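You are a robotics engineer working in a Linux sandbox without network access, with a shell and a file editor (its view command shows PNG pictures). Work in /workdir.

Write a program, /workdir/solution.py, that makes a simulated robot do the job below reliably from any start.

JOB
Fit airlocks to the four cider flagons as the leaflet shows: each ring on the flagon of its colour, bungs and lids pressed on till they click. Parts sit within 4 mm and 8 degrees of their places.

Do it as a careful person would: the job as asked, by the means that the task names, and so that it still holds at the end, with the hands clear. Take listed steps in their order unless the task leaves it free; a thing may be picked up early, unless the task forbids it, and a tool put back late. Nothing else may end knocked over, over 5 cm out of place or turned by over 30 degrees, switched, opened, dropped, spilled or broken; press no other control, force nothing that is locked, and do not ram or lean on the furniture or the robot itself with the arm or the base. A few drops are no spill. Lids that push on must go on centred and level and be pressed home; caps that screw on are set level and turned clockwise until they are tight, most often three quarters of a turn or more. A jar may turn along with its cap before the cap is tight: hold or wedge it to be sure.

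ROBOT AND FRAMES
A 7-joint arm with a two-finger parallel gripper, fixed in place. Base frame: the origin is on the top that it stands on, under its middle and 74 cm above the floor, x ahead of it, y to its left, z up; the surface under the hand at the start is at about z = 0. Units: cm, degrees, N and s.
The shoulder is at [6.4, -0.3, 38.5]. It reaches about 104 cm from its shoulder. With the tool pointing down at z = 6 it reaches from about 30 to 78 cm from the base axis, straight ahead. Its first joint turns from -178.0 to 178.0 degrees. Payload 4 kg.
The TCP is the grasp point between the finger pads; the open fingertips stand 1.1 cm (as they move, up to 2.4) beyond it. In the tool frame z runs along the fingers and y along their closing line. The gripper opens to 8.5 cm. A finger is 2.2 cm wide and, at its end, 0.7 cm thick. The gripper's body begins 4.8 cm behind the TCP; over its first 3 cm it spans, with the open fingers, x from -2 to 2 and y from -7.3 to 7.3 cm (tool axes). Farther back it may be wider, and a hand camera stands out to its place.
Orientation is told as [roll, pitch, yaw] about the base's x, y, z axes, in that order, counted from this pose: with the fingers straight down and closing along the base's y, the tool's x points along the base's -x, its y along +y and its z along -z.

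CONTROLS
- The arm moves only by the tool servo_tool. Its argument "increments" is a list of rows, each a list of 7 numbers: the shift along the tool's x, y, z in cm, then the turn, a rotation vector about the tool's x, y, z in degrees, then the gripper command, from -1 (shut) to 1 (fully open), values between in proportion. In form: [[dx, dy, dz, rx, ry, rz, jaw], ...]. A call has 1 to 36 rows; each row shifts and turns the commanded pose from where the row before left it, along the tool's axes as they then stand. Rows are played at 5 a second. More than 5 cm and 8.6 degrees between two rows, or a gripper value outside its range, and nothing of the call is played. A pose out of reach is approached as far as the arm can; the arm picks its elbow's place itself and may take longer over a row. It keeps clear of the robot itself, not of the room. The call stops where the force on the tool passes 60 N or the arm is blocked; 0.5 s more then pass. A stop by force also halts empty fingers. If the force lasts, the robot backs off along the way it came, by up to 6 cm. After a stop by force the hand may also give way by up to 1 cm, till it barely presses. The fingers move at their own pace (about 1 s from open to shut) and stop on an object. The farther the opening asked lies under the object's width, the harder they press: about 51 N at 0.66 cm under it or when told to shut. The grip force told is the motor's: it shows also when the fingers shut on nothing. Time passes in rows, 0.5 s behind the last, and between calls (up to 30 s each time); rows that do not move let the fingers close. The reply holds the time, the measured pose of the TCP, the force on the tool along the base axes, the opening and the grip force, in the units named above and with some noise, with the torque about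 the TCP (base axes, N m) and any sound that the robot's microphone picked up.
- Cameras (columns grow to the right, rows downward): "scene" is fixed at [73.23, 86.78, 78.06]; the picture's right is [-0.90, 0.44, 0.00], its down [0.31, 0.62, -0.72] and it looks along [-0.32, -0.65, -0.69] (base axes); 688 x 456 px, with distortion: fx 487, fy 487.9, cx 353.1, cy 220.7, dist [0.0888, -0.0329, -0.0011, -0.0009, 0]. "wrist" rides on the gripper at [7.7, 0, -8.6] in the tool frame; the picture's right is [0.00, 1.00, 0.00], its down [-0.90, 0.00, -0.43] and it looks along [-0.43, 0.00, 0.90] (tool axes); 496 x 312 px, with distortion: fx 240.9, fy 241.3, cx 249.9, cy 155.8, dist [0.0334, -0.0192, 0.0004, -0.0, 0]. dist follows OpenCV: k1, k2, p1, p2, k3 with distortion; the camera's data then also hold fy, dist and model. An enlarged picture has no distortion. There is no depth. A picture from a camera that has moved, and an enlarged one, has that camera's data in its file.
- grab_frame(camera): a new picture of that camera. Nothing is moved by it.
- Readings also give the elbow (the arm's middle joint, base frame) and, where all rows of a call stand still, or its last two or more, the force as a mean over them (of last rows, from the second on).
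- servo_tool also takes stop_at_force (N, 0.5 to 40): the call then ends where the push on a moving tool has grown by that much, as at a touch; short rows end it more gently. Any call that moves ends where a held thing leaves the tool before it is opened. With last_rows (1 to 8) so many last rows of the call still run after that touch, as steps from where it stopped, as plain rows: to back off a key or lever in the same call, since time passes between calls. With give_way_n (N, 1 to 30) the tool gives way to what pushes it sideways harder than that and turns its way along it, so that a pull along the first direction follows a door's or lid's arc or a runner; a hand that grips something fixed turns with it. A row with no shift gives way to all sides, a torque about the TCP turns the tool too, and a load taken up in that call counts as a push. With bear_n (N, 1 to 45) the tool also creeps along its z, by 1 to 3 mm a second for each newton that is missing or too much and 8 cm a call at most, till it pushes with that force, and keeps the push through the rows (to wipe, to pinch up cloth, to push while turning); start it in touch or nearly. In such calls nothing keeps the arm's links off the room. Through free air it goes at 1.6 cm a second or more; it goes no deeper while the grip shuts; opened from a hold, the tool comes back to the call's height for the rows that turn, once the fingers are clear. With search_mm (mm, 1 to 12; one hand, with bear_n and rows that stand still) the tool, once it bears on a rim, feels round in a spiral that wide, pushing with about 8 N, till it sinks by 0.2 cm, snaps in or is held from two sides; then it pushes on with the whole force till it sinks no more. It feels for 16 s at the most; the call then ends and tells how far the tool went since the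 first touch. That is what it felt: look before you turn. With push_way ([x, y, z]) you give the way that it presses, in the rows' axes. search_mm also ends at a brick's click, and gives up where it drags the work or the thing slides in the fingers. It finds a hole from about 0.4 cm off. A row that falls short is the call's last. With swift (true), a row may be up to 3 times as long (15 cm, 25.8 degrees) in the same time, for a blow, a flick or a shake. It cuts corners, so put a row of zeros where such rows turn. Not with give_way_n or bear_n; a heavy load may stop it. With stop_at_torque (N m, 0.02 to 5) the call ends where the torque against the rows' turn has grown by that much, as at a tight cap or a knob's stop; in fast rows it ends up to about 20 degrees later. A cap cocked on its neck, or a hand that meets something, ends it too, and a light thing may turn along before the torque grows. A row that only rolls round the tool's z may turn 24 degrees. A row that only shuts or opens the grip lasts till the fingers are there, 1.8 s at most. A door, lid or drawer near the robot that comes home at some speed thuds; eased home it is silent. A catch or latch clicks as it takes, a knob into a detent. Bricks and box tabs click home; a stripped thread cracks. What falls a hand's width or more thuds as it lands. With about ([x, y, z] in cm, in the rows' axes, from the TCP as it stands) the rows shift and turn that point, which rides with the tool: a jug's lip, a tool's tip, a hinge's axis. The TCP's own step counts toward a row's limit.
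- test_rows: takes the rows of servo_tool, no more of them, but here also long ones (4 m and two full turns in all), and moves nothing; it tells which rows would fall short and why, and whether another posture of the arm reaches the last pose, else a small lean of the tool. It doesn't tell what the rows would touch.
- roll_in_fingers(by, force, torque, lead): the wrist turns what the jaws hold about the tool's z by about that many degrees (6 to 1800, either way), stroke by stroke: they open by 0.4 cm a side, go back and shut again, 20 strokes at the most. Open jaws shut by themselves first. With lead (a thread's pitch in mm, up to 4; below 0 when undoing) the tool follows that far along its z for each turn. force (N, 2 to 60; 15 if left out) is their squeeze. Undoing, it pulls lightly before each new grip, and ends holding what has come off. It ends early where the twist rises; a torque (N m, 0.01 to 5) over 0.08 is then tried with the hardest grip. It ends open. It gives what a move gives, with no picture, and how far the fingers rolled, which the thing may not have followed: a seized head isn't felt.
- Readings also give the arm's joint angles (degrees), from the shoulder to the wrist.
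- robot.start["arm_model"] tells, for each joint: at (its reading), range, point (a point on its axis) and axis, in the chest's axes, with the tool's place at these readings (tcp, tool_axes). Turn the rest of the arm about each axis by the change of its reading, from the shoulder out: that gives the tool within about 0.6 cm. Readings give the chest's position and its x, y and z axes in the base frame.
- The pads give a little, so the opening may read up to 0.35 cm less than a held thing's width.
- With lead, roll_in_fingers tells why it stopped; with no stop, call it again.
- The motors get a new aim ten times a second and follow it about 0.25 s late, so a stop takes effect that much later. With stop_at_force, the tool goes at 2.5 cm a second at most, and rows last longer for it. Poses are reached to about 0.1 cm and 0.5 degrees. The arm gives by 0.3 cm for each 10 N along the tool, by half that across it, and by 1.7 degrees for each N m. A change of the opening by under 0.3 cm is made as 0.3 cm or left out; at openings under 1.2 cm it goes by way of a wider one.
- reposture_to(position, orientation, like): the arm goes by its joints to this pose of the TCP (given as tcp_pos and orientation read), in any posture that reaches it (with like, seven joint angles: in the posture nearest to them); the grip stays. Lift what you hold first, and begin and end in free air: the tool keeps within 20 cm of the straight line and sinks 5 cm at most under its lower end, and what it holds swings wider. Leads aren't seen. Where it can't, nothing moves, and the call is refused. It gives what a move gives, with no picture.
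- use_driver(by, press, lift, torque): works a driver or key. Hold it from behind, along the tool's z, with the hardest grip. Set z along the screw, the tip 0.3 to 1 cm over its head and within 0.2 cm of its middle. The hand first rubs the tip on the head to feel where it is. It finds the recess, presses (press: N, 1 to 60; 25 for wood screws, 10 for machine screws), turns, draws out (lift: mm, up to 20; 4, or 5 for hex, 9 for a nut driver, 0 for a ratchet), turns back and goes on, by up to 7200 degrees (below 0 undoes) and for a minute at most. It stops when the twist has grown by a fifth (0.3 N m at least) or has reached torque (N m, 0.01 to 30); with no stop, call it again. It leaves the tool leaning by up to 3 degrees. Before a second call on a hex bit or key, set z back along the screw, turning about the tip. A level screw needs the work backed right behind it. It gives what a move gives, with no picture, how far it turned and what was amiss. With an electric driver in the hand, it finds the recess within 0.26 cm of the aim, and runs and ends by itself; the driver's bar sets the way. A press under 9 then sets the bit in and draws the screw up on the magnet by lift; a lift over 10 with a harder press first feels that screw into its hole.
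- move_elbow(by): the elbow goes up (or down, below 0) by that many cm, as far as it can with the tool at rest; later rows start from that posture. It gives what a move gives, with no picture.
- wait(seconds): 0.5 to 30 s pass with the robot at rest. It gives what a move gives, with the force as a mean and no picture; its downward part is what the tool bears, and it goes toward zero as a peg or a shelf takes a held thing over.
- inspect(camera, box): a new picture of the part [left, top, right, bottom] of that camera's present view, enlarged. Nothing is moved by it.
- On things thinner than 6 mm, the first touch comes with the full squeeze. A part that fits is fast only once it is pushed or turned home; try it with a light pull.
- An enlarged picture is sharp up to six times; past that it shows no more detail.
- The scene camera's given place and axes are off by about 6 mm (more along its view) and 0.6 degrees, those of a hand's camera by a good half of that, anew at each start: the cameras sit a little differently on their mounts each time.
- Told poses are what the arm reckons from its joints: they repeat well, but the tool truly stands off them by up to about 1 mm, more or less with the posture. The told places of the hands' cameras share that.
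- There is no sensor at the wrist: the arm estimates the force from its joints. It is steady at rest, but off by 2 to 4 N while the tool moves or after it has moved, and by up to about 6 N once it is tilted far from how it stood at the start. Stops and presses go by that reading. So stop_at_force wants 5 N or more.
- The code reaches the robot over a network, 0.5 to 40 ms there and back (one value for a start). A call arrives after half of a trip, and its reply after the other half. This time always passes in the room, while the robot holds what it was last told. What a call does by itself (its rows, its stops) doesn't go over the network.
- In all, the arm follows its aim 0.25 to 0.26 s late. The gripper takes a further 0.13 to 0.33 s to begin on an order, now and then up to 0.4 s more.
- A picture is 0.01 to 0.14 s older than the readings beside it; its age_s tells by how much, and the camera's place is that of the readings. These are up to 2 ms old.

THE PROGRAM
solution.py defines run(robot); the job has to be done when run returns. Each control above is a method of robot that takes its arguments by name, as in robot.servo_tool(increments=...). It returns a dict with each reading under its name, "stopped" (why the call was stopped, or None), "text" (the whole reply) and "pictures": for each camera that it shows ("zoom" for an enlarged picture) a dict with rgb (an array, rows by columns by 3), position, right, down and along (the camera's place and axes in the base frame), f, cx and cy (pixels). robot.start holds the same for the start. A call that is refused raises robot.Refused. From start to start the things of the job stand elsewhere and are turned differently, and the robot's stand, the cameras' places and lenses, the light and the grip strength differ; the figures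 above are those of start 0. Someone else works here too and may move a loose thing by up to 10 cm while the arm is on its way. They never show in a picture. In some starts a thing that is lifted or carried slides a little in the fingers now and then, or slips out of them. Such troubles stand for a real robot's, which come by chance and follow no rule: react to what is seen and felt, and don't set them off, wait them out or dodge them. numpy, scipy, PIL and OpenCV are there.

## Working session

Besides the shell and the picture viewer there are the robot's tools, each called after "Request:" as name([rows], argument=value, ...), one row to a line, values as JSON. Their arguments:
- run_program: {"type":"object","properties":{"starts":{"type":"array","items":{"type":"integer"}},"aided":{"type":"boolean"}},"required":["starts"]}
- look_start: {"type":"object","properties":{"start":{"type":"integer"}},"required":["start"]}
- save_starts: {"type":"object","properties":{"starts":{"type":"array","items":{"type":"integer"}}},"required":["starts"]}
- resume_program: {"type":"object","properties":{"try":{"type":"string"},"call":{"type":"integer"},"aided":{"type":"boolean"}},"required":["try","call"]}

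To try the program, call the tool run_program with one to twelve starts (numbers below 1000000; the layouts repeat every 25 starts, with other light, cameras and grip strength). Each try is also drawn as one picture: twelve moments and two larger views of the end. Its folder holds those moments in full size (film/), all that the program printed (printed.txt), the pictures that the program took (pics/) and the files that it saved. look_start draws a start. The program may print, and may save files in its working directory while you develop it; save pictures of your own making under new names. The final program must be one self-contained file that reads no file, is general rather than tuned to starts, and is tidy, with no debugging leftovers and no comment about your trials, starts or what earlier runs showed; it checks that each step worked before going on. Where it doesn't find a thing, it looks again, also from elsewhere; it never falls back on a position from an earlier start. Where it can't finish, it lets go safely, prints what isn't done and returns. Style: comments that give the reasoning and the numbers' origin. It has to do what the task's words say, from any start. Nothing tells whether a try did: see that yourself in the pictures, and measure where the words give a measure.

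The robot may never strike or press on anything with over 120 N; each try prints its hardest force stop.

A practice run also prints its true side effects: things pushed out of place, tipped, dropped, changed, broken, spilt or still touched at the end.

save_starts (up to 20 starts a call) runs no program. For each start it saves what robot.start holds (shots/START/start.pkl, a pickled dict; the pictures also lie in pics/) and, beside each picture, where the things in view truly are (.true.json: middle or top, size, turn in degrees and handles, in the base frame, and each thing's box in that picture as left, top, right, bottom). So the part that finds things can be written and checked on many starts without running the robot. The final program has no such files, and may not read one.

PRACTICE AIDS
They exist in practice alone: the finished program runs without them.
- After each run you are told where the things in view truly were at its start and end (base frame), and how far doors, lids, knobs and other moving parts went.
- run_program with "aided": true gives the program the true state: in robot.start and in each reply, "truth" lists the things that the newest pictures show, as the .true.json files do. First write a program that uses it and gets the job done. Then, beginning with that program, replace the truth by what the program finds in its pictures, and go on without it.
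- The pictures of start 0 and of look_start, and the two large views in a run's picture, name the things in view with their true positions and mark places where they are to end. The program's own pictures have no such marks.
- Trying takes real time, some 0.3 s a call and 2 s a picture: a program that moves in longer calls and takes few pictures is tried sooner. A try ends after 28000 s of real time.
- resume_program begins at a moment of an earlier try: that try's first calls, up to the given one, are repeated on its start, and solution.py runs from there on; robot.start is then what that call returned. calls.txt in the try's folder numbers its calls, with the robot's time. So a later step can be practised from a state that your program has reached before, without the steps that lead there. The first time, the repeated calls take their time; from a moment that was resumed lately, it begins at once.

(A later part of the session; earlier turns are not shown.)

```bash
cd /workdir && cat src/7_job.py
```

```text
# ---------------------------------------------------------------------------------------------------------
# The job
# ---------------------------------------------------------------------------------------------------------

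def takes(flagon, part):
    """Whether a part is the one that a flagon needs next."""
    return len(flagon.fitted) == PARTS.index(part.shape) and (part.shape is not RING or part.colour == flagon.colour)


def sits(part, flagon, proud):
    """Whether a part is centred and level on a flagon, as the job asks, and at most that far over its seat."""
    off = part.middle - flagon.place - (part.shape.seat + part.shape.height / 2) * UP
    if part.shape is BELL:  # it has play in its cup, and its top alone shows little of its slope and height
        return np.hypot(*off[:2]) < 0.6 and off[2] < proud + 0.5
    return np.hypot(*off[:2]) < 0.4 and off[2] < proud and part.tilt < 8


def core(flagon):
    """The neck with the bung in it, as what hides a part that goes round or into them."""
    return sum((p.body for p in flagon.fitted if p.shape is BUNG), Obstacles([(*flagon.place[:2], 1.85, 0, NECK_TOP)]))


class Fitter:
    """Does the job, and keeps track of what is done."""

    def __init__(self, robot):
        self.arm = Arm(robot)
        self.eyes = Eyes(robot, self.arm)
        self.bench = None
        self.held = None  # the part in the fingers, in the tool frame
        self.missed = None  # where the hand was when a part went missing
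        self.mishaps = (Trouble, robot.Refused, ValueError)  # the last comes of a fit that has nothing to go on

    @property
    def now(self):
        """The arm's posture."""
        return posture(self.arm.pos, self.arm.axes)

    # ----- Finding things -----

    def look_out(self, over, target):
        """Pictures of both cameras, with the hand over a place and facing a target, before the bench is known."""
        yaw, tilt, z = grid(np.arange(0, 360, 15.0), np.arange(-60, 31, 10.0), [46.0, 40.0])
        pos, axes = np.r_[over[:2], 0] + z[:, None] * UP, tool_axes(yaw, tilt)
        facing = (axes @ SIGHT * unit(target - pos - axes @ self.eyes.mount)).sum(1) + z / 1000
        i = np.where(reachable(posture(pos, axes)), facing, -1).argmax()
        with suppress(Trouble):
            self.arm.travel(pos[i], axes[i], STAND + Obstacles([(0, 0, 200, 0, 27)]))  # over the leaflet's top
        return [self.eyes.scene(), self.eyes.wide()]

    def find_rig(self):
        """The tray, the leaflet and the block, roughly. If one isn't plain to see, the hand moves and looks too."""
        views = [self.eyes.scene()]
        aim = views[0].on_level(views[0].middle, 0)[0]  # even if its sight is blocked, it is aimed at the work
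        over = unit(aim) * np.clip(np.linalg.norm(aim), 38, 48)
        middle, bearing, plain = find_row(views[0])
        for side in (0, 90, -90, 180):
            if plain < 0.6:  # in full sight the row scores more than this, and chance finds get about 0.45
                views += self.look_out(over, aim + 12 * turn("z", side) @ unit(aim))
                middle, bearing, plain = max((middle, bearing, plain), *map(find_row, views[-2:]), key=lambda f: f[2])
                note('row',middle,bearing,plain)
        if plain < 0.5:
            raise Trouble("the flagons aren't to be found")
        for v in (30, -30, 9, -9, None):
            leaflet, block = (max((find(view, middle, bearing) for view in views), key=lambda f: f[2])
                              for find in (find_leaflet, find_block))
            note('rig',plain,leaflet[2],block[2])
            if v is None or leaflet[2] > 0.6 and block[2] > 0.72:  # chance finds get up to 0.4 and 0.6
                break
            views += self.look_out(middle, np.r_[middle, 8] + v * turn("z", bearing)[:, 1])
        self.bench = Bench(middle, leaflet[1] + (bearing - leaflet[1] + 90) % 180 - 90, leaflet[:2], block[:2])

    def look_from(self, u, v, z, distance, lean=0, bearing=None):
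        """A list with a wide picture of a place that is told in the tray's frame; empty if the hand can't get there."""
        middle, axes = self.bench.row
        there = self.eyes.go_and_face(middle + axes @ [u, v, z], distance, self.bench, lean, bearing)
        return [self.eyes.wide()] if there else []

    def survey(self):
        """Measures the camera's mount and the fixed things, reads the flagons' colours and finds the parts."""
        bench = self.bench
        middle, axes = bench.row
        bearing = np.degrees(np.arctan2(axes[1, 0], axes[0, 0]))
        views = []
        for distance, side in ((26, None), (30, bearing + 90), (22, bearing - 90)):
            views += self.look_from(0, 0, NECK_TOP, distance, 0, side)
            places, plain = max((find_necks(view, middle, bearing) for view in views), key=lambda f: f[1],
                                default=(None, 0))
            note('necks',plain)
            if plain > 0.43:  # four necks score over 0.55, other edges under 0.35
                break
        else:
            raise Trouble("the flagons' necks aren't to be found")
        for flagon, place in zip(bench.flagons, places):
            flagon.place = place
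        # The camera's mount shows in pictures of the necks from all sides; the slanted ones also show the bands.
        for u, distance, lean, side in ((-8, 20, 0, 90), (0, 26, 42, -90), (8, 20, 0, -90), (0, 24, 0, 0),
                                        (0, 26, 35, 180), (0, 22, 0, 180)):
            views += self.look_from(u, 0, NECK_TOP, distance, lean, bearing + side)
        for u, v in ((-36, 17), (-12, 19), (12, 19), (36, 17), (36, -17), (12, -14), (-12, -14), (-36, -17)):
            views += self.look_from(u, v, 0, 38)
        self.eyes.error, places = calibrate(views, [(NECK, place) for place in places])
        bench.leaflet = refine_border(views, LEAFLET, *bench.leaflet)
        bench.block = refine_border(views, BLOCK, *bench.block)
        for flagon, place, colour in zip(bench.flagons, places, read_bands(views, places)):
            flagon.place, flagon.colour = place, colour
        for view in views:
            bench.update(view)
        for part in bench.loose:
            part.certain = part.upright and part.score > LIKELY + 0.1
        marks = [(p.shape, p.origin) for p in bench.loose if p.upright and p.shape is not CUP]
        self.eyes.error, places = calibrate(views, [(NECK, place) for place in places] + marks)
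        for flagon, place in zip(bench.flagons, places):
            flagon.place = place

    def examine(self, part):
        """Finds out from near, from above and from aside, whether a loose part is there and how it lies."""
        bench, wide, close = self.bench, [], []
        for lean in (0, 40):
            if self.eyes.go_and_face(part.middle, 19, bench, lean):
                wide.append(self.eyes.wide())
                if not close:
                    bench.update(wide[0], [part.colour])
                    same = [p for p in bench.loose if p.colour == part.colour and not p.certain
                            and np.linalg.norm(p.middle - part.middle) < 4]
                    part = min(same, key=lambda p: np.linalg.norm(p.middle - part.middle), default=part)
                close.append(self.eyes.close(part.middle, np.hypot(part.shape.radius, part.shape.height / 2) + 1.3))
        bench.loose = [p for p in bench.loose if p is not part]
        known = [p for p in bench.loose if p.certain and p.colour == part.colour]
        seen = recognise(part, wide, close, bench.fixtures(), known) if close else None
        note('examine',part,part.middle,part.tilt,part.score,'->',*([seen.middle,seen.tilt,seen.score] if seen else []),data=(part,seen or part))
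        if seen and seen.score > 0.5 and all(np.linalg.norm(seen.middle - p.middle) > 1.0 for p in known):
            bench.loose = [p for p in bench.loose if p.colour != part.colour or p.certain or not p.overlaps(seen)]
            bench.loose.append(seen)
        else:
            bench.dismissed.append(part)

    def sights(self, start):
        """Targets and leans with which the camera sees all of the bench that is within reach, from start outward."""
        middle, axes = self.bench.row
        found = []
        for lean, shift in ((0, 0), (40, 9)):  # the second round looks between the first one's targets
            steps = np.column_stack(grid(np.arange(-54 + shift, 55, 18), np.arange(-30 + shift, 60, 17), [0]))
            # The robot's plate overhangs the bench; what lies under its edge shows only to a slanted sight.
            more = [(14, -12, 0), (15, 3, 0), (14, 18, 0), (3, -18, 0)] if lean else [start * [1, 1, 0]]
            places = np.vstack([middle + steps @ axes.T, more])
            places = places[(np.linalg.norm(places - SHOULDER * [1, 1, 0], axis=1) < 88) & (places[:, 0] > -10)]
            found += [(place, lean) for place in sorted(places, key=lambda place: np.linalg.norm(place - start))]
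        return found

    def search(self, colours, count):
        """The loose parts of these colours, each one certain.

        If fewer than count are known, it looks round where one went missing; if none is known then, all over.
        """
        bench = self.bench
        start, nearby = (self.arm.pos, 0) if self.missed is None else (self.missed, 7)
        bench.dismissed, self.missed = [], None
        for i, (target, lean) in enumerate(self.sights(start)):
            for _ in range(8):
                doubtful = [p for p in bench.loose if p.colour in colours and not p.certain]
                if doubtful and sum(p.colour in colours and p.certain for p in bench.loose) < count:
                    self.examine(max(doubtful, key=lambda p: p.score))
            if sum(p.colour in colours and p.certain for p in bench.loose) >= (count if i < nearby else 1):
                break
            note('search',target)
            if self.eyes.go_and_face(target, 30, bench, lean):
                bench.update(self.eyes.wide(), colours)
        bench.dismissed = []
        bench.loose = [p for p in bench.loose if p.certain or p.score > LIKELY]
        return [p for p in bench.loose if p.colour in colours and p.certain]

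    # ----- Planning -----

    def reach_flagon(self, held, flagon, spins=SPINS, part=None):
        """The best way to bring a held part down on a flagon, if there is one; part is the same, while it is loose."""
        shape, obstacles = held.shape, self.bench.obstacles(part, flagon)
        goal = held.moved(flagon.place + shape.release * UP, UP)
        return best_reach(held, goal, obstacles, self.now, shape.entry - shape.release + 4.5, spins)

    def best_flagon(self, held, part):
        """The cost of the easiest and nearest of the flagons that take a part in that hold, and that flagon."""
        reaches = [(self.reach_flagon(held, f, part=part), f) for f in self.bench.flagons if takes(f, held)]
        costs = [(r.cost + 0.03 * np.linalg.norm(f.place - part.middle) + 9 * f.doubts, f) for r, f in reaches if r]
        return min(costs, key=lambda c: c[0], default=(np.inf, None))

    def direct(self, part):
        """The best grasp of those that also suit a flagon; there the fingers don't come from below."""
        choice = [(held, cost) for held, cost in holds(part) if held.axis[2] < 0.1]
        return best_grasp(part, choice, self.bench.obstacles(part), self.now,
                          lambda held: self.best_flagon(held, part)[0])

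    def berths(self, part):
        """Ways to put a part down on the bench, each with the cost of going on from there."""
        due, found = any(takes(flagon, part) for flagon in self.bench.flagons), []
        for place, axis in product(self.bench.free_places()[:3], directions({*part.shape.tilts, 90}, 45)):
            berth = replace(part, tries=0).laid(place, axis)
            # From where no grasp suits a flagon, it takes one more turn on the bench, or two if it is upside down.
            cost = min(self.direct(berth)[0], 30 + berth.tilt / 3) if due else berth.tilt / 5
            # Where the fingers would reach the bench first, they let go just over it.
            found += [(berth, cost), (berth.laid(place + 0.4 * UP, axis), cost + 4)]
        return found

    def best_berth(self, held, berths):
        """The cost of the easiest of the berths, that berth, and the way to it."""
        obstacles, best = self.bench.obstacles(), (np.inf, None, None)
        for berth, cost in sorted(berths, key=lambda b: b[1]):
            reach = best_reach(held, berth, obstacles, self.now) if cost < best[0] else None
            if reach and cost + reach.cost < best[0]:
                best = (cost + reach.cost, berth, reach)
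        return best

    def low_ways(self, flagon, pos, axes):
        """Detours to a pose by a flagon that keep a held part low and beside the tray till it is near; short first.

        A part that falls from high up, or on a flagon, bounces far and may end out of reach.
        """
        middle, row = self.bench.row
        u = (self.arm.pos - middle) @ row[:, 0]
        level = OVER_ALL - self.held.carried(np.zeros(3), axes).ground[2]
        ways = []
        for v, outward, lift in product((11, -11, 14, -14, 17, -17), (None, 0, 6), (0, 3)):
            apron = flagon.place + row @ [0, v, level + lift]
            corner = middle + row @ [u + np.copysign(outward or 0, u), v, level + lift]
            along = [] if outward is None else [corner, (corner + apron) / 2]
            stops = np.array([self.arm.pos, *along, apron, np.r_[apron[:2], pos[2] + 1.5]])
            q = posture(stops[1:], np.tile(axes, (len(stops) - 1, 1, 1)))
            if reachable(q).all() and np.hypot(*(self.arm.pos - flagon.place)[:2]) > abs(v) + 2:
                ways.append((np.linalg.norm(np.diff(stops, axis=0), axis=1).sum() + 3 * lift + abs(v), list(q)))
        return [q for _, q in sorted(ways, key=lambda way: way[0])]

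    # ----- Picking up and putting down -----

    def look_at_part(self, part):
        """Measures a loose part from over it, and checks that it lies as it is thought to."""
        bench, view = self.bench, self.eyes.close(part.balls[:, :3], 1.6)
        seen, share = measure(part, view, bench.obstacles(part), np.eye(3), part.middle,
                              (0.7, 0.7, 0.001, 12 if abs(part.axis[2]) < 0.9 else 0.01, 0.01))
        note('hover',part,part.origin,seen.origin-part.origin,seen.axis,share,*([seen.badge_in(view,None),seen.flipped().badge_in(view,None)] if part.shape.badge else []))
        wrong_way = (part.shape is LID and seen.badge_in(view, None) < -0.2
                     or part.shape is BELL and abs(part.axis[2]) < 0.5
                     and seen.flipped().badge_in(view, None) > max(seen.badge_in(view, None), 0) + 0.6)
        if share < 0.5 or wrong_way:
            part.certain, part.detail = False, 0.0
            raise Trouble(f"the {part} isn't as it was seen before")
        part.origin, part.axis, part.detail = seen.origin, seen.axis, 2 * ENLARGED
< truncated lines 247-305 >
...he fingers and takes the hand away; gives the part as it was left."""
        part, self.held = self.held.carried(self.arm.pos, self.arm.axes), None
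        self.arm.grip(opening)
        self.arm.line(retreat)
        return replace(part, score=1.0, detail=0.0, certain=False)

    def put_down(self, berths):
        """Sets the held part on the bench, to take it anew or to have it out of the way."""
        arm, bench = self.arm, self.bench
        self.see_held()
        _, berth, reach = self.best_berth(self.held, berths)
        if berth is None:
            raise Trouble(f"there is no place to put the {self.held} down")
        arm.travel(reach.pos + reach.back, reach.axes, bench.airspace())
        self.see_held()
        reach = best_reach(self.held, berth, bench.obstacles(), self.now, spins=[reach.spin]) or reach
        arm.settle(reach.pos + reach.back, reach.axes, 0.2)
        arm.follow([(reach.pos + 0.8 * UP, reach.axes), (reach.pos - 0.1 * UP, reach.axes)], step=0.3, stop_at_force=7)
        note('put down',berth.origin,berth.tilt,arm.pos-reach.pos)
        part = self.let_go(reach.opening, reach.pos + reach.back)
        bench.loose.append(part.laid(berth.ground * [1, 1, 0], berth.axis))

    def lower_anyhow(self):
        """Lowers the held part over a free place, fingers down, till it or they touch the bench, and lets go."""
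        arm = self.arm
        for place, yaw in product(self.bench.free_places(), range(0, 360, 45)):
            axes, high, low = tool_axes(yaw, 0), place + 20 * UP, place + (fingertip(arm.width) + 0.2) * UP
            if reachable(posture(np.array([high, low]), np.array([axes, axes]))).all():
                arm.travel(high, axes, self.bench.airspace())
                arm.line(low, step=0.4, stop_at_force=7)
                part = self.let_go(arm.width + 2, high)
                self.bench.loose.append(part.laid(part.ground * [1, 1, 0], part.axis))
                return

    def empty_hand(self):
        """Puts down what is still in the fingers after a trouble: in a planned pose if it can, else as it comes."""
        for way in (lambda: self.put_down(self.berths(self.held)), self.lower_anyhow):
            if self.arm.load is not None:
                with suppress(*self.mishaps):
                    way()
        if self.arm.load is None:
            self.held = None

    def move(self, part):
        """Takes a loose part to a free place on the bench; tells whether there was a way to."""
        berths = self.berths(part)
        _, held, reach = best_grasp(part, holds(part) + makeshift_holds(part), self.bench.obstacles(part), self.now,
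                                    lambda hold: self.best_berth(hold, berths)[0])
        note('move',part,part.middle,part.tilt,_)
        if held is not None:
            self.pick(part, held, reach)
            self.put_down(berths)
        return held is not None

    # ----- Setting on -----

    def look_at_flagon(self, flagon, reach):
        """Carries the part to where the camera shows the flagon's mouth beside it, and measures both.

        With the hand turned as it will be, the errors of the arm and the camera are the same for both, and drop out.
        """
        arm = self.arm
        mouth = next((p for p in flagon.fitted[::-1] if p.shape in (CUP, BUNG)), Part(NECK, "", flagon.place, UP))
        rim = mouth.origin + circles([(2, mouth.shape.height)], 12)
        aside, airspace = unit(np.cross(reach.axes[:, 1], UP)), self.bench.airspace()
        for shift, lift in product((4, 6, 8, -5, -8), (-1.5, 1.5)):
            pos = reach.pos + reach.back + shift * aside + lift * UP
            others = self.bench.fixtures(flagon) + self.held.carried(pos, reach.axes).body
            if (reachable(posture(pos, reach.axes)) and airspace.clearance(pos, reach.axes, arm.width, arm.load) > 1.5
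                    and not hidden(self.eyes.imagine(pos, reach.axes, arm.width), rim, others).any()):
                arm.travel(pos, reach.axes, airspace, self.low_ways(flagon, pos, reach.axes))
                seen, share = measure(mouth, self.eyes.close(rim, 1.2), others, np.eye(3), mouth.middle,
                                      (0.6, 0.6, 0.01, 0.01, 0.01), mouth.shape.mouth)
                note('target',shift,lift,seen.origin-mouth.origin,share,data=(mouth,seen))
                if share > 0.5:
                    mouth.origin, flagon.place = seen.origin, seen.origin * [1, 1, 0]
                elif flagon.doubts < 2:  # a free mouth gets 0.6 or more; if nothing turns up there, touch has to tell
                    flagon.doubts += 1
                    raise Trouble(f"something seems to lie on the {flagon.colour} flagon")
                break
        arm.travel(reach.pos + reach.back - 2 * UP, reach.axes, airspace)
        self.see_held()

    def set_on(self, flagon):
        """Lowers the held part onto a flagon by feel, and lets go of it once it is in."""
        arm, shape = self.arm, self.held.shape
        depth = shape.entry - shape.release
        slack = 0.33 if shape in (BELL, LID) else 0.7  # short of the release by more than this, it isn't in

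        def short():
            return self.held.carried(arm.pos, arm.axes).origin[2] - shape.release

        for attempt in range(4):
            reach = self.reach_flagon(self.held, flagon)
            if reach is not None:
                self.look_at_flagon(flagon, reach)
                reach = self.reach_flagon(self.held, flagon, [reach.spin])
            if reach is None:
                continue
            arm.settle(reach.pos + (depth + 0.7) * UP, reach.axes, 0.13)
            arm.line(reach.pos - (0 if shape is BELL else 0.25) * UP, step=0.2, stop_at_force=8)
            note('down',arm.reply['stopped'] and 'stop',arm.pos-reach.pos,arm.force,arm.width,arm.clicks)
            if 0.4 < short() < depth + 0.3 and (shape in (BUNG, CUP) or attempt and shape is not BELL):
                arm.feel_down(12)  # a plug and a stem rub in their holes; from about 16 N the part slides in the grip
                note('feel',arm.pos-reach.pos,arm.force,text=arm.reply['text'])
                self.see_held(core(flagon))
            elif shape is LID and 0.12 < short() < slack:  # with one side caught on the rim, it turns between the pads
                self.see_held()
            if short() < slack and (shape is not LID or self.held.carried(arm.pos, arm.axes).tilt < 4):
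                return self.let_go(reach.opening, reach.pos + reach.back + 2 * UP)
            arm.line(reach.pos + reach.back)
        raise Trouble(f"the {self.held} doesn't go on")

    def press(self, part, flagon):
        """Presses a bung or a lid with the fingertips until it clicks."""
        arm, opening = self.arm, 1.3
        # Both tips come down side by side on its top; where the arm can't stand upright, on their leading corners.
        for slant in (0, -10, 10, -20, 20, -30, 30):
            axes = tool_axes(0, slant)
            tips = (part.shape.height + 1.1 * abs(axes[0, 2])) * UP + np.sign(slant) * np.array([0.8, 0, 0])
            held = replace(part, origin=np.zeros(3), axis=UP, span=2 * part.shape.radius)
            held = held.held(tips - fingertip(opening) * axes[:, 2], axes)
            reach = best_reach(held, part.moved(part.origin, UP), self.bench.obstacles(part, flagon), self.now, rise=3)
            if reach:
                break
        else:
            raise Trouble(f"the fingers can't get onto the {part}")
        arm.grip(opening)
        arm.travel(reach.pos + reach.back, reach.axes, self.bench.airspace() + part.body)
        arm.settle(reach.pos + 0.7 * UP, reach.axes, 0.15)
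        rest, clicks = arm.force[2], arm.clicks
        arm.line(reach.pos - 1.5 * UP, step=0.2, stop_at_force=8)
        # The arm gives by 0.3 cm for each 10 N, so the push grows by 7 N a step. Push fits take 45 N at the most.
        for _ in range(18):
            if arm.clicks > clicks or arm.force[2] - rest > 51 or arm.pos[2] < reach.pos[2] - 1.6:
                break
            arm.line(arm.aim[0] - 0.2 * UP)
        note('press',slant,arm.pos-reach.pos,arm.force[2]-rest,arm.clicks-clicks,'top',arm.pos[2]-fingertip(arm.width),arm.reply['stopped'])
        arm.line(reach.pos + 7 * UP)
        arm.grip(6)

    def see_fitted(self, part, flagon):
        """The part as it sits on a flagon, seen from here or else from other sides; None if it isn't there."""
        shape, home = part.shape, part.moved(flagon.place + part.shape.seat * UP, UP)
        others = core(flagon) if shape in (RING, CUP) else None
        top = flagon.place + max(shape.entry, shape.seat + shape.height) * UP
        best, share = None, 0.0
        for lean in (0, 15, 35):
            if lean and not self.eyes.go_and_face(top, 19, self.bench, lean):
                continue
            view = self.eyes.close(home.balls[:, :3], 2.8 if lean else 1.6)
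            best, share = max((best, share), sitting(home, view, others, lean > 0), key=lambda b: b[1])
            note('fitted',part,*([best.origin-home.origin,best.axis] if best else []),share,data=(home,best or home))
            if share > 0.68 and sits(best, flagon, 0.45):
                break
        return best if share > 0.6 else None  # a part that is there gets 0.7 or more, a flagon without it up to 0.55

    # ----- The steps -----

    def finish(self, part, flagon, clicks):
        """Checks a part that was left on a flagon, presses it home if it is one that clicks, and tells if it is done.

        clicks is how many had been heard before it went on.
        """
        shape, seen, presses = part.shape, self.see_fitted(part, flagon), 0
        while shape in (BUNG, LID) and self.arm.clicks == clicks and presses < 3:
            if not (seen and sits(seen, flagon, 0.6 * (shape.entry - shape.seat))):
                break
            self.press(seen, flagon)
            seen, presses = self.see_fitted(part, flagon), presses + 1
        if shape in (BUNG, LID):  # one that sits well and stays silent under three full presses has clicked before
            home = self.arm.clicks > clicks or presses == 3 and seen and sits(seen, flagon, 0.25)
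        else:
            home = seen and sits(seen, flagon, 0.45)
        if home and takes(flagon, part):
            flagon.fitted.append(part.moved(flagon.place + shape.seat * UP, UP))
            self.bench.felt, self.arm.wary, flagon.doubts = Obstacles(), False, 0
            return True
        if seen:  # to be taken off and set on anew
            self.bench.loose.append(replace(seen, score=1.0, detail=2 * ENLARGED, certain=True))
        return False

    def fit_one(self, parts):
        """Takes one of the parts to a flagon, or else does what brings that nearer."""
        bench = self.bench
        # A part that lies needs the most room round the flagon, so it goes first.
        parts = sorted(parts, key=lambda p: (p.tries, p.upright, -p.score))
        for part in parts:
            _, held, reach = self.direct(part)
            note('plan',part,part.middle,part.tilt,part.score,_)
            if held is not None:
                flagon = self.best_flagon(held, part)[1]
                self.pick(part, held, reach)
                clicks = self.arm.clicks
                if not self.finish(self.set_on(flagon), flagon, clicks):
                    raise Trouble(f"the {part} isn't home")
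                return
        # No one grasp will do: the part goes to a free place first, or else a neighbour that is in the way.
        near = sorted(((min(np.linalg.norm(other.middle - part.middle) for part in parts), other)
                       for other in bench.loose if other not in parts), key=lambda n: n[0])
        for part in parts + [other for distance, other in near if distance < 11]:
            if not part.certain:
                return self.examine(part)
            if self.move(part):
                return None
        bench.felt = Obstacles()
        for part in parts:
            part.certain, part.detail, part.tries = False, 0.0, part.tries + 1
        raise Trouble(f"the fingers can't get at the {parts[0]}")

    def fell_on(self, part, flagons):
        """Whether a part that went missing turns up on one of these flagons; if it can stay there, it is finished."""
        for flagon in flagons:
            if len(flagon.fitted) == PARTS.index(part.shape):
                self.finish(part, flagon, self.arm.clicks)
                askew = any(p.certain and sits(p, flagon, 3) for p in self.bench.loose)
                if askew or len(flagon.fitted) > PARTS.index(part.shape):
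                    return True
        return False

    def step(self, shape):
        """One step of the leaflet, on all the flagons that are ready for it."""
        idle, lost = 0, None  # goes since a part was last fitted, and the part that was held at a trouble
        while idle < 20 and self.held is None:
            waiting = [f for f in self.bench.flagons if len(f.fitted) == PARTS.index(shape)]
            if not waiting:
                return
            colours = [f.colour for f in waiting] if shape is RING else shape.colours
            try:
                if lost:
                    part, lost = lost, None
                    self.fell_on(part, [f for f in waiting if np.hypot(*(f.place - self.missed)[:2]) < 10])
                elif parts := self.search(colours, len(waiting)):
                    self.fit_one(parts)
                elif not self.fell_on(Part(shape, colours[0], np.zeros(3), UP), waiting):
                    print(f"No {shape.name} for the {waiting[0].colour} flagon is to be found.")
                    return
            except self.mishaps as trouble:
                print(f"Trying again: {trouble}.")
                note('TROUBLE',trouble,self.arm.pos,text=self.arm.reply['text'])
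                self.missed, lost = self.arm.pos, self.held
                self.empty_hand()
            idle = 0 if any(len(f.fitted) > PARTS.index(shape) for f in waiting) else idle + 1

    def stand_clear(self):
        """Leaves the hand empty and high over the bench."""
        self.empty_hand()
        pos, axes = tool_pose(self.arm.raised(self.arm.pos, self.arm.axes, 36))
        with suppress(*self.mishaps):
            self.arm.travel(pos, axes, self.bench.airspace())


def run(robot):
    """Does the leaflet's steps in their order, and prints what is left undone, if anything."""
    fitter = Fitter(robot)
    try:
        fitter.find_rig()
        fitter.survey()
    except fitter.mishaps as trouble:
        print(f"Not done: no airlock is fitted, as {trouble}.")
        return
    for shape in PARTS:
        fitter.step(shape)
    fitter.stand_clear()
    for flagon in fitter.bench.flagons:
        if len(flagon.fitted) < len(PARTS):
            print(f"Not done on the {flagon.colour} flagon:", ", ".join(s.name for s in PARTS[len(flagon.fitted):]))
```

```bash
cd /workdir && sed -n 230,310p src/7_job.py; cat src/4_bench.py
```

```text
        return [q for _, q in sorted(ways, key=lambda way: way[0])]

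    # ----- Picking up and putting down -----

    def look_at_part(self, part):
        """Measures a loose part from over it, and checks that it lies as it is thought to."""
        bench, view = self.bench, self.eyes.close(part.balls[:, :3], 1.6)
        seen, share = measure(part, view, bench.obstacles(part), np.eye(3), part.middle,
                              (0.7, 0.7, 0.001, 12 if abs(part.axis[2]) < 0.9 else 0.01, 0.01))
        note('hover',part,part.origin,seen.origin-part.origin,seen.axis,share,*([seen.badge_in(view,None),seen.flipped().badge_in(view,None)] if part.shape.badge else []))
        wrong_way = (part.shape is LID and seen.badge_in(view, None) < -0.2
                     or part.shape is BELL and abs(part.axis[2]) < 0.5
                     and seen.flipped().badge_in(view, None) > max(seen.badge_in(view, None), 0) + 0.6)
        if share < 0.5 or wrong_way:
            part.certain, part.detail = False, 0.0
            raise Trouble(f"the {part} isn't as it was seen before")
        part.origin, part.axis, part.detail = seen.origin, seen.axis, 2 * ENLARGED

    def pick(self, part, held, reach):
        """Takes a loose part, after a last look from over it."""
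        arm, bench = self.arm, self.bench
        part.tries += 1
        arm.opening = reach.opening
        arm.travel(reach.pos + reach.back, reach.axes, bench.airspace())
        bench.update(self.eyes.wide())
        if part not in bench.loose:
            raise Trouble(f"the {part} isn't where it was seen before")
        self.look_at_part(part)
        reach = best_reach(held, part, bench.obstacles(part), self.now, spins=[reach.spin])
        if reach is None:
            raise Trouble(f"there is less room round the {part} than it seemed")
        arm.opening = reach.opening
        arm.settle(reach.pos + reach.back, reach.axes, 0.25)
        near = reach.pos + unit(reach.back) * (part.shape.height - part.shape.reach + 0.6)
        touched = arm.line(near, step=0.5, rest=0, stop_at_force=7) or arm.line(reach.pos, step=0.3, stop_at_force=7)
        if touched:
            y, z = arm.width / 2 + 0.35, fingertip(arm.width)
            tips = arm.pos + [(0, -y, z), (0, y, z)] @ arm.axes.T
            bench.felt += Obstacles([(*tip[:2], 0.2, 0, tip[2]) for tip in tips])
        elif arm.off(reach.pos, reach.axes) > 0.9:  # the arm keeps farther off its own stand than it must
            bench.felt += STAND.grown(1.5)
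            arm.line(reach.pos + reach.back)
            raise Trouble(f"the arm falls short of the {part}")
        else:
            arm.grip(held.span - part.shape.squeeze)
        note('grip',touched,held.axis,arm.pos-reach.pos,arm.width,arm.reply['finger_force'],arm.force)
        if touched or not arm.grips or arm.width > held.span + 0.35:
            arm.grip(reach.opening)
            arm.line(reach.pos + reach.back)
            part.certain, part.detail = False, 0.0
            bench.update(self.eyes.wide())
            raise Trouble("the fingers " + ("met something by" if touched else "didn't get") + f" the {part}")
        bench.loose.remove(part)
        self.held = replace(part.held(arm.pos, arm.axes), span=held.span)
        self.held.origin[1] -= self.held.middle[1]  # the fingers centre it
        arm.load = self.held.balls
        arm.follow([(reach.pos + 0.6 * UP, reach.axes), (reach.pos + reach.back, reach.axes)], step=1.5)

    def see_held(self, others=None):
        """Measures how the part sits in the fingers now: it may have slid along the pads or turned between them."""
        arm, part = self.arm, self.held.carried(self.arm.pos, self.arm.axes)
        view = self.eyes.close(part.balls[:, :3], 1.3)
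        pads = arm.pos + arm.axes[:, 2] * (fingertip(arm.width) - 0.6)
        # The rubber bung gives in the grip; unsquashed, it reads 0.05 under its width.
        pressed = min(arm.width / (part.span - 0.05), 1) if part.shape is BUNG else 1
        squash = arm.axes @ np.diag([1, pressed, 1]) @ arm.axes.T
        for spread in ((0.9, 0.9, 0.15, 15, 0.3), (2.0, 2.0, 0.15, 45, 0.3)):
            seen, share = measure(part, view, others, arm.axes.T[[0, 2, 1]], pads, spread, squash=squash)
            note('held',part,seen.held(arm.pos,arm.axes).origin-self.held.origin,angle_between(seen.axis,part.axis),share,arm.width,data=(self.held,seen))
            if share > 0.55:
                self.held = seen.held(arm.pos, arm.axes)
                arm.load = self.held.balls
                return

    def let_go(self, opening, retreat):
        """Opens the fingers and takes the hand away; gives the part as it was left."""
        part, self.held = self.held.carried(self.arm.pos, self.arm.axes), None
        self.arm.grip(opening)
        self.arm.line(retreat)
        return replace(part, score=1.0, detail=0.0, certain=False)

# ---------------------------------------------------------------------------------------------------------
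# The bench: the fixed things
# ---------------------------------------------------------------------------------------------------------

def facing_arc(view, colour, places, radius, z):
    """The mean of a colour over the side of a level circle that faces the camera, for many middles (x, y)."""
    towards = view.eye[:2] - places
    a = np.arctan2(towards[..., 1], towards[..., 0])[..., None] + np.radians([-60, -30, 0, 30, 60])
    points = np.stack([places[..., :1] + radius * np.cos(a), places[..., 1:] + radius * np.sin(a), z + 0 * a], -1)
    return sample(view.colour(colour), view.project(points)).mean(-1)


def find_row(view):
    """The row of flagons, roughly: its middle, its bearing, and how plainly it was seen (0 to 1).

    A flagon is a glazed shoulder and neck, with a coloured band under them or, seen from above, a round mouth on
    top; the row is four of these, each with another colour, at the tray's pitch.
    """
    step = 0.6
    places = np.stack(np.meshgrid(np.arange(-20, 100, step), np.arange(-80, 80, step), indexing="ij"), -1)
    glaze = np.mean([facing_arc(view, "glaze", places, r, z) for r, z in ((4.2, 8.6), (3, 10), (1.9, 11.5))], 0)
    bands = np.stack([facing_arc(view, c, places, *BAND) for c in RING_COLOURS], -1)
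    tops = np.insert(places, 2, NECK_TOP, -1)[..., None, :]
    rims = view.project(tops + circles([(1.45, 0)], 10))
    mouth = ramp(view.edge(rims, unit(rims - view.project(tops)), 1.2).mean(-1, keepdims=True), 0.5, 0.72)
    maps = cv2.dilate(np.float32(glaze[..., None] * (0.15 + np.maximum(bands, 0.8 * mouth))), np.ones((2, 2)))
    best = (0.0, np.zeros(2), 0.0)
    for bearing in np.arange(0, 180, 1.5):
        shifts = np.round((np.arange(4)[:, None] - 1.5) * FLAGON_PITCH / step * turn("z", bearing)[:2, 0]).astype(int)
        slots = [np.roll(maps, -shift, (0, 1)) for shift in shifts]
        i = np.unravel_index(sum(np.sqrt(slot.max(-1)) for slot in slots).argmax(), maps.shape[:2])
        score = max(np.mean([np.sqrt(slot[i][c]) for slot, c in zip(slots, order)]) for order in permutations(range(4)))
        best = max(best, (float(score), places[i] - step / 2, bearing), key=lambda b: b[0])
    return best[1], best[2], best[0]


def row_places(middle, bearing):
    """The four flagons' places in such a row."""
    return np.r_[middle[:2], 0] + (np.arange(4)[:, None] - 1.5) * FLAGON_PITCH * turn("z", bearing)[:, 0]


def find_necks(view, middle, bearing):
    """The four flagons' places from a picture from above, given the row to within 4 cm and 6 degrees."""
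    steps = np.arange(-4, 4.01, 0.1)
    shifts = np.column_stack(grid(steps, steps, [0]))
    best = (0.0, None)
    for turned in np.arange(-6, 6.1, 0.75):
        places = row_places(middle, bearing + turned)
        scores = np.mean([outline(NECK, view, p, np.eye(3)).score(p, np.eye(3), shifts, 1.0) for p in places], 0)
        best = max(best, (float(scores.max()), places + shifts[scores.argmax()]), key=lambda b: b[0])
    return best[1], best[0]


def border(corners):
    """The edges of a flat thing with these corners: points on them, and their directions there."""
    corners = np.array(corners, float)
    sides = np.roll(corners, -1, 0) - corners
    steps = np.linspace(0.04, 0.96, 24)
    return (corners[:, None] + steps[:, None] * sides[:, None]).reshape(-1, 3), np.repeat(unit(sides), len(steps), 0)


def seen_border(view, corners, origin, frame):
    """What a view shows of those edges."""
    points, tangents = border(corners)
    seen = ~hidden(view, origin + points @ frame.T)
    return Outline(view, points[seen], tangents[seen])


def search_border(view, corners, middle, reach, bearings):
    """The place and bearing, near those given, at which a flat thing's edges fit a view best, and their score."""
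    edges, pixel = Outline(view, *border(corners)), 1 / view.scale(middle)
    for blur in (3.0, 1.2):
        steps = np.arange(-reach, reach + 1e-6, 1.2 * blur * pixel)
        shifts = np.column_stack(grid(steps, steps, [0]))
        scores = np.array([edges.score(middle, turn("z", bearing), shifts, blur) for bearing in bearings])
        i, j = np.unravel_index(scores.argmax(), scores.shape)
        middle, reach, bearings = middle + shifts[j], 8 * pixel, bearings[i] + np.arange(-3, 3.1, 0.5)
    return middle, bearings[len(bearings) // 2], float(scores.max())


def refine_border(views, corners, middle, bearing):
    """The place and bearing of a flat thing, fitted to all the pictures that show a good part of its edges."""
    outlines = [seen_border(view, corners, middle, turn("z", bearing)) for view in views]
    outlines = [o for o in outlines if len(o.points) > 15]
    if not outlines:
        return middle, bearing
    x, _ = fit_edges(outlines, lambda x: [(np.r_[x[:2], 0], turn("z", x[2]))] * len(outlines),
                     np.r_[middle[:2], bearing], [1.5, 1.5, 2], reaches=(12, 7, 3))
    return np.r_[x[:2], 0], x[2]


def find_leaflet(view, middle, bearing):
    """The middle of the leaflet's foot, its bearing and its score; it faces the row from one side or the other."""
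    return max((search_border(view, LEAFLET, np.r_[middle[:2], 0] - 25 * turn("z", side)[:, 1], 16,
                              side + np.arange(-12, 13, 3.0)) for side in (bearing, bearing + 180)), key=lambda f: f[2])


def find_block(view, middle, bearing):
    """The same for the wooden block: the squarest patch of bare wood beside the tray."""
    steps = np.arange(-50, 50.1, 1.0)
    offsets = np.column_stack(grid(steps, steps, [0]))
    offsets = offsets[(np.abs(offsets[:, 0]) > TRAY[0] + 4) | (np.abs(offsets[:, 1]) > TRAY[1] + 4)]
    places = np.r_[middle[:2], 0] + offsets @ turn("z", bearing).T
    top = np.column_stack(grid([-4, -1.5, 1.5, 4], [-4, -1.5, 1.5, 4], [BLOCK_TOP]))
    points, tangents = border(BLOCK)
    normals = Outline(view, points, tangents).pixels(np.r_[middle[:2], 0], turn("z", bearing))[1]
    edges = view.edge(view.project(places[:, None] + points @ turn("z", bearing).T), normals, 3.0).mean(1)
    wood = sample(np.maximum(view.colour("wood"), view.colour("yellow")), view.project(places[:, None] + top)).mean(1)
    likely = places[np.argsort(-(0.5 + wood) * edges)[:4]]
    bearings = bearing + np.arange(-45, 45, 5.0)
    return max((search_border(view, BLOCK, place, 2, bearings) for place in likely), key=lambda f: f[2])


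def read_bands(views, places):
    """The colour of each flagon's band: of all ways to deal out the four colours, the one that fits best."""
    votes = np.zeros((4, 4))
    for view, (i, place) in product(views, enumerate(places)):
        band = place + BAND[1] * UP + (FLAGON_RADIUS + 0.5) * unit((view.eye - place) * [1, 1, 0])
        if 25 < angle_between(view.eye - band, UP) and not hidden(view, band[None])[0]:
            votes[i] += [facing_arc(view, c, place[:2], *BAND) for c in RING_COLOURS]
    order = max(permutations(range(4)), key=lambda order: np.sqrt(votes[range(4), order]).sum())
    return [RING_COLOURS[c] for c in order]


def calibrate(views, marks):
    """The camera's error and the true places of upright things (shape, origin), from pictures from many sides.

    Only the middles of their outlines count, so the result doesn't hang on their radii.
    """
    level, sights = np.eye(3), []
    for view, (i, (shape, origin)) in product(views, enumerate(marks)):
        top = origin + shape.height * UP
        whole = view.frames(view.project(top), 1.2 * shape.radius * view.scale(top))
        if whole and angle_between(view.eye - top, UP) < 55:
            found, score = best_shift(shape, view, origin, level, 0.9)
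            if score > 0.4:
                x, (share,) = fit_edges([outline(shape, view, found, level)], lambda x: [(np.r_[x, origin[2]], level)],
                                        found[:2], [1, 1], reaches=(1.5, 1.5))
                if share > 0.6:
                    sights.append((view, i, view.project(np.r_[x, top[2]])))
    tops = np.array([origin + shape.height * UP for shape, origin in marks])

    def residuals(x):
        for view in views:
            view.correct(x[:6])
        moved = tops + np.c_[x[7:].reshape(-1, 2), np.full(len(tops), x[6])]
        # A middle is measured to about 0.25 px. The mount is told to about 0.4 cm and degrees, heights to 0.1 cm.
        misses = np.ravel([view.project(moved[i]) - pixel for view, i, pixel in sights]) / 0.25
        return np.r_[np.sign(misses) * np.sqrt(2 * np.log1p(misses ** 2 / 2)), x[:6] / 0.4, x[6] / 0.1, x[7:] / 1.0]

    x = least_squares(residuals, np.zeros(7 + 2 * len(marks))).x
    residuals(x)
    return x[:6], [origin + np.r_[shift, 0] for (_, origin), shift in zip(marks, x[7:].reshape(-1, 2))]
```

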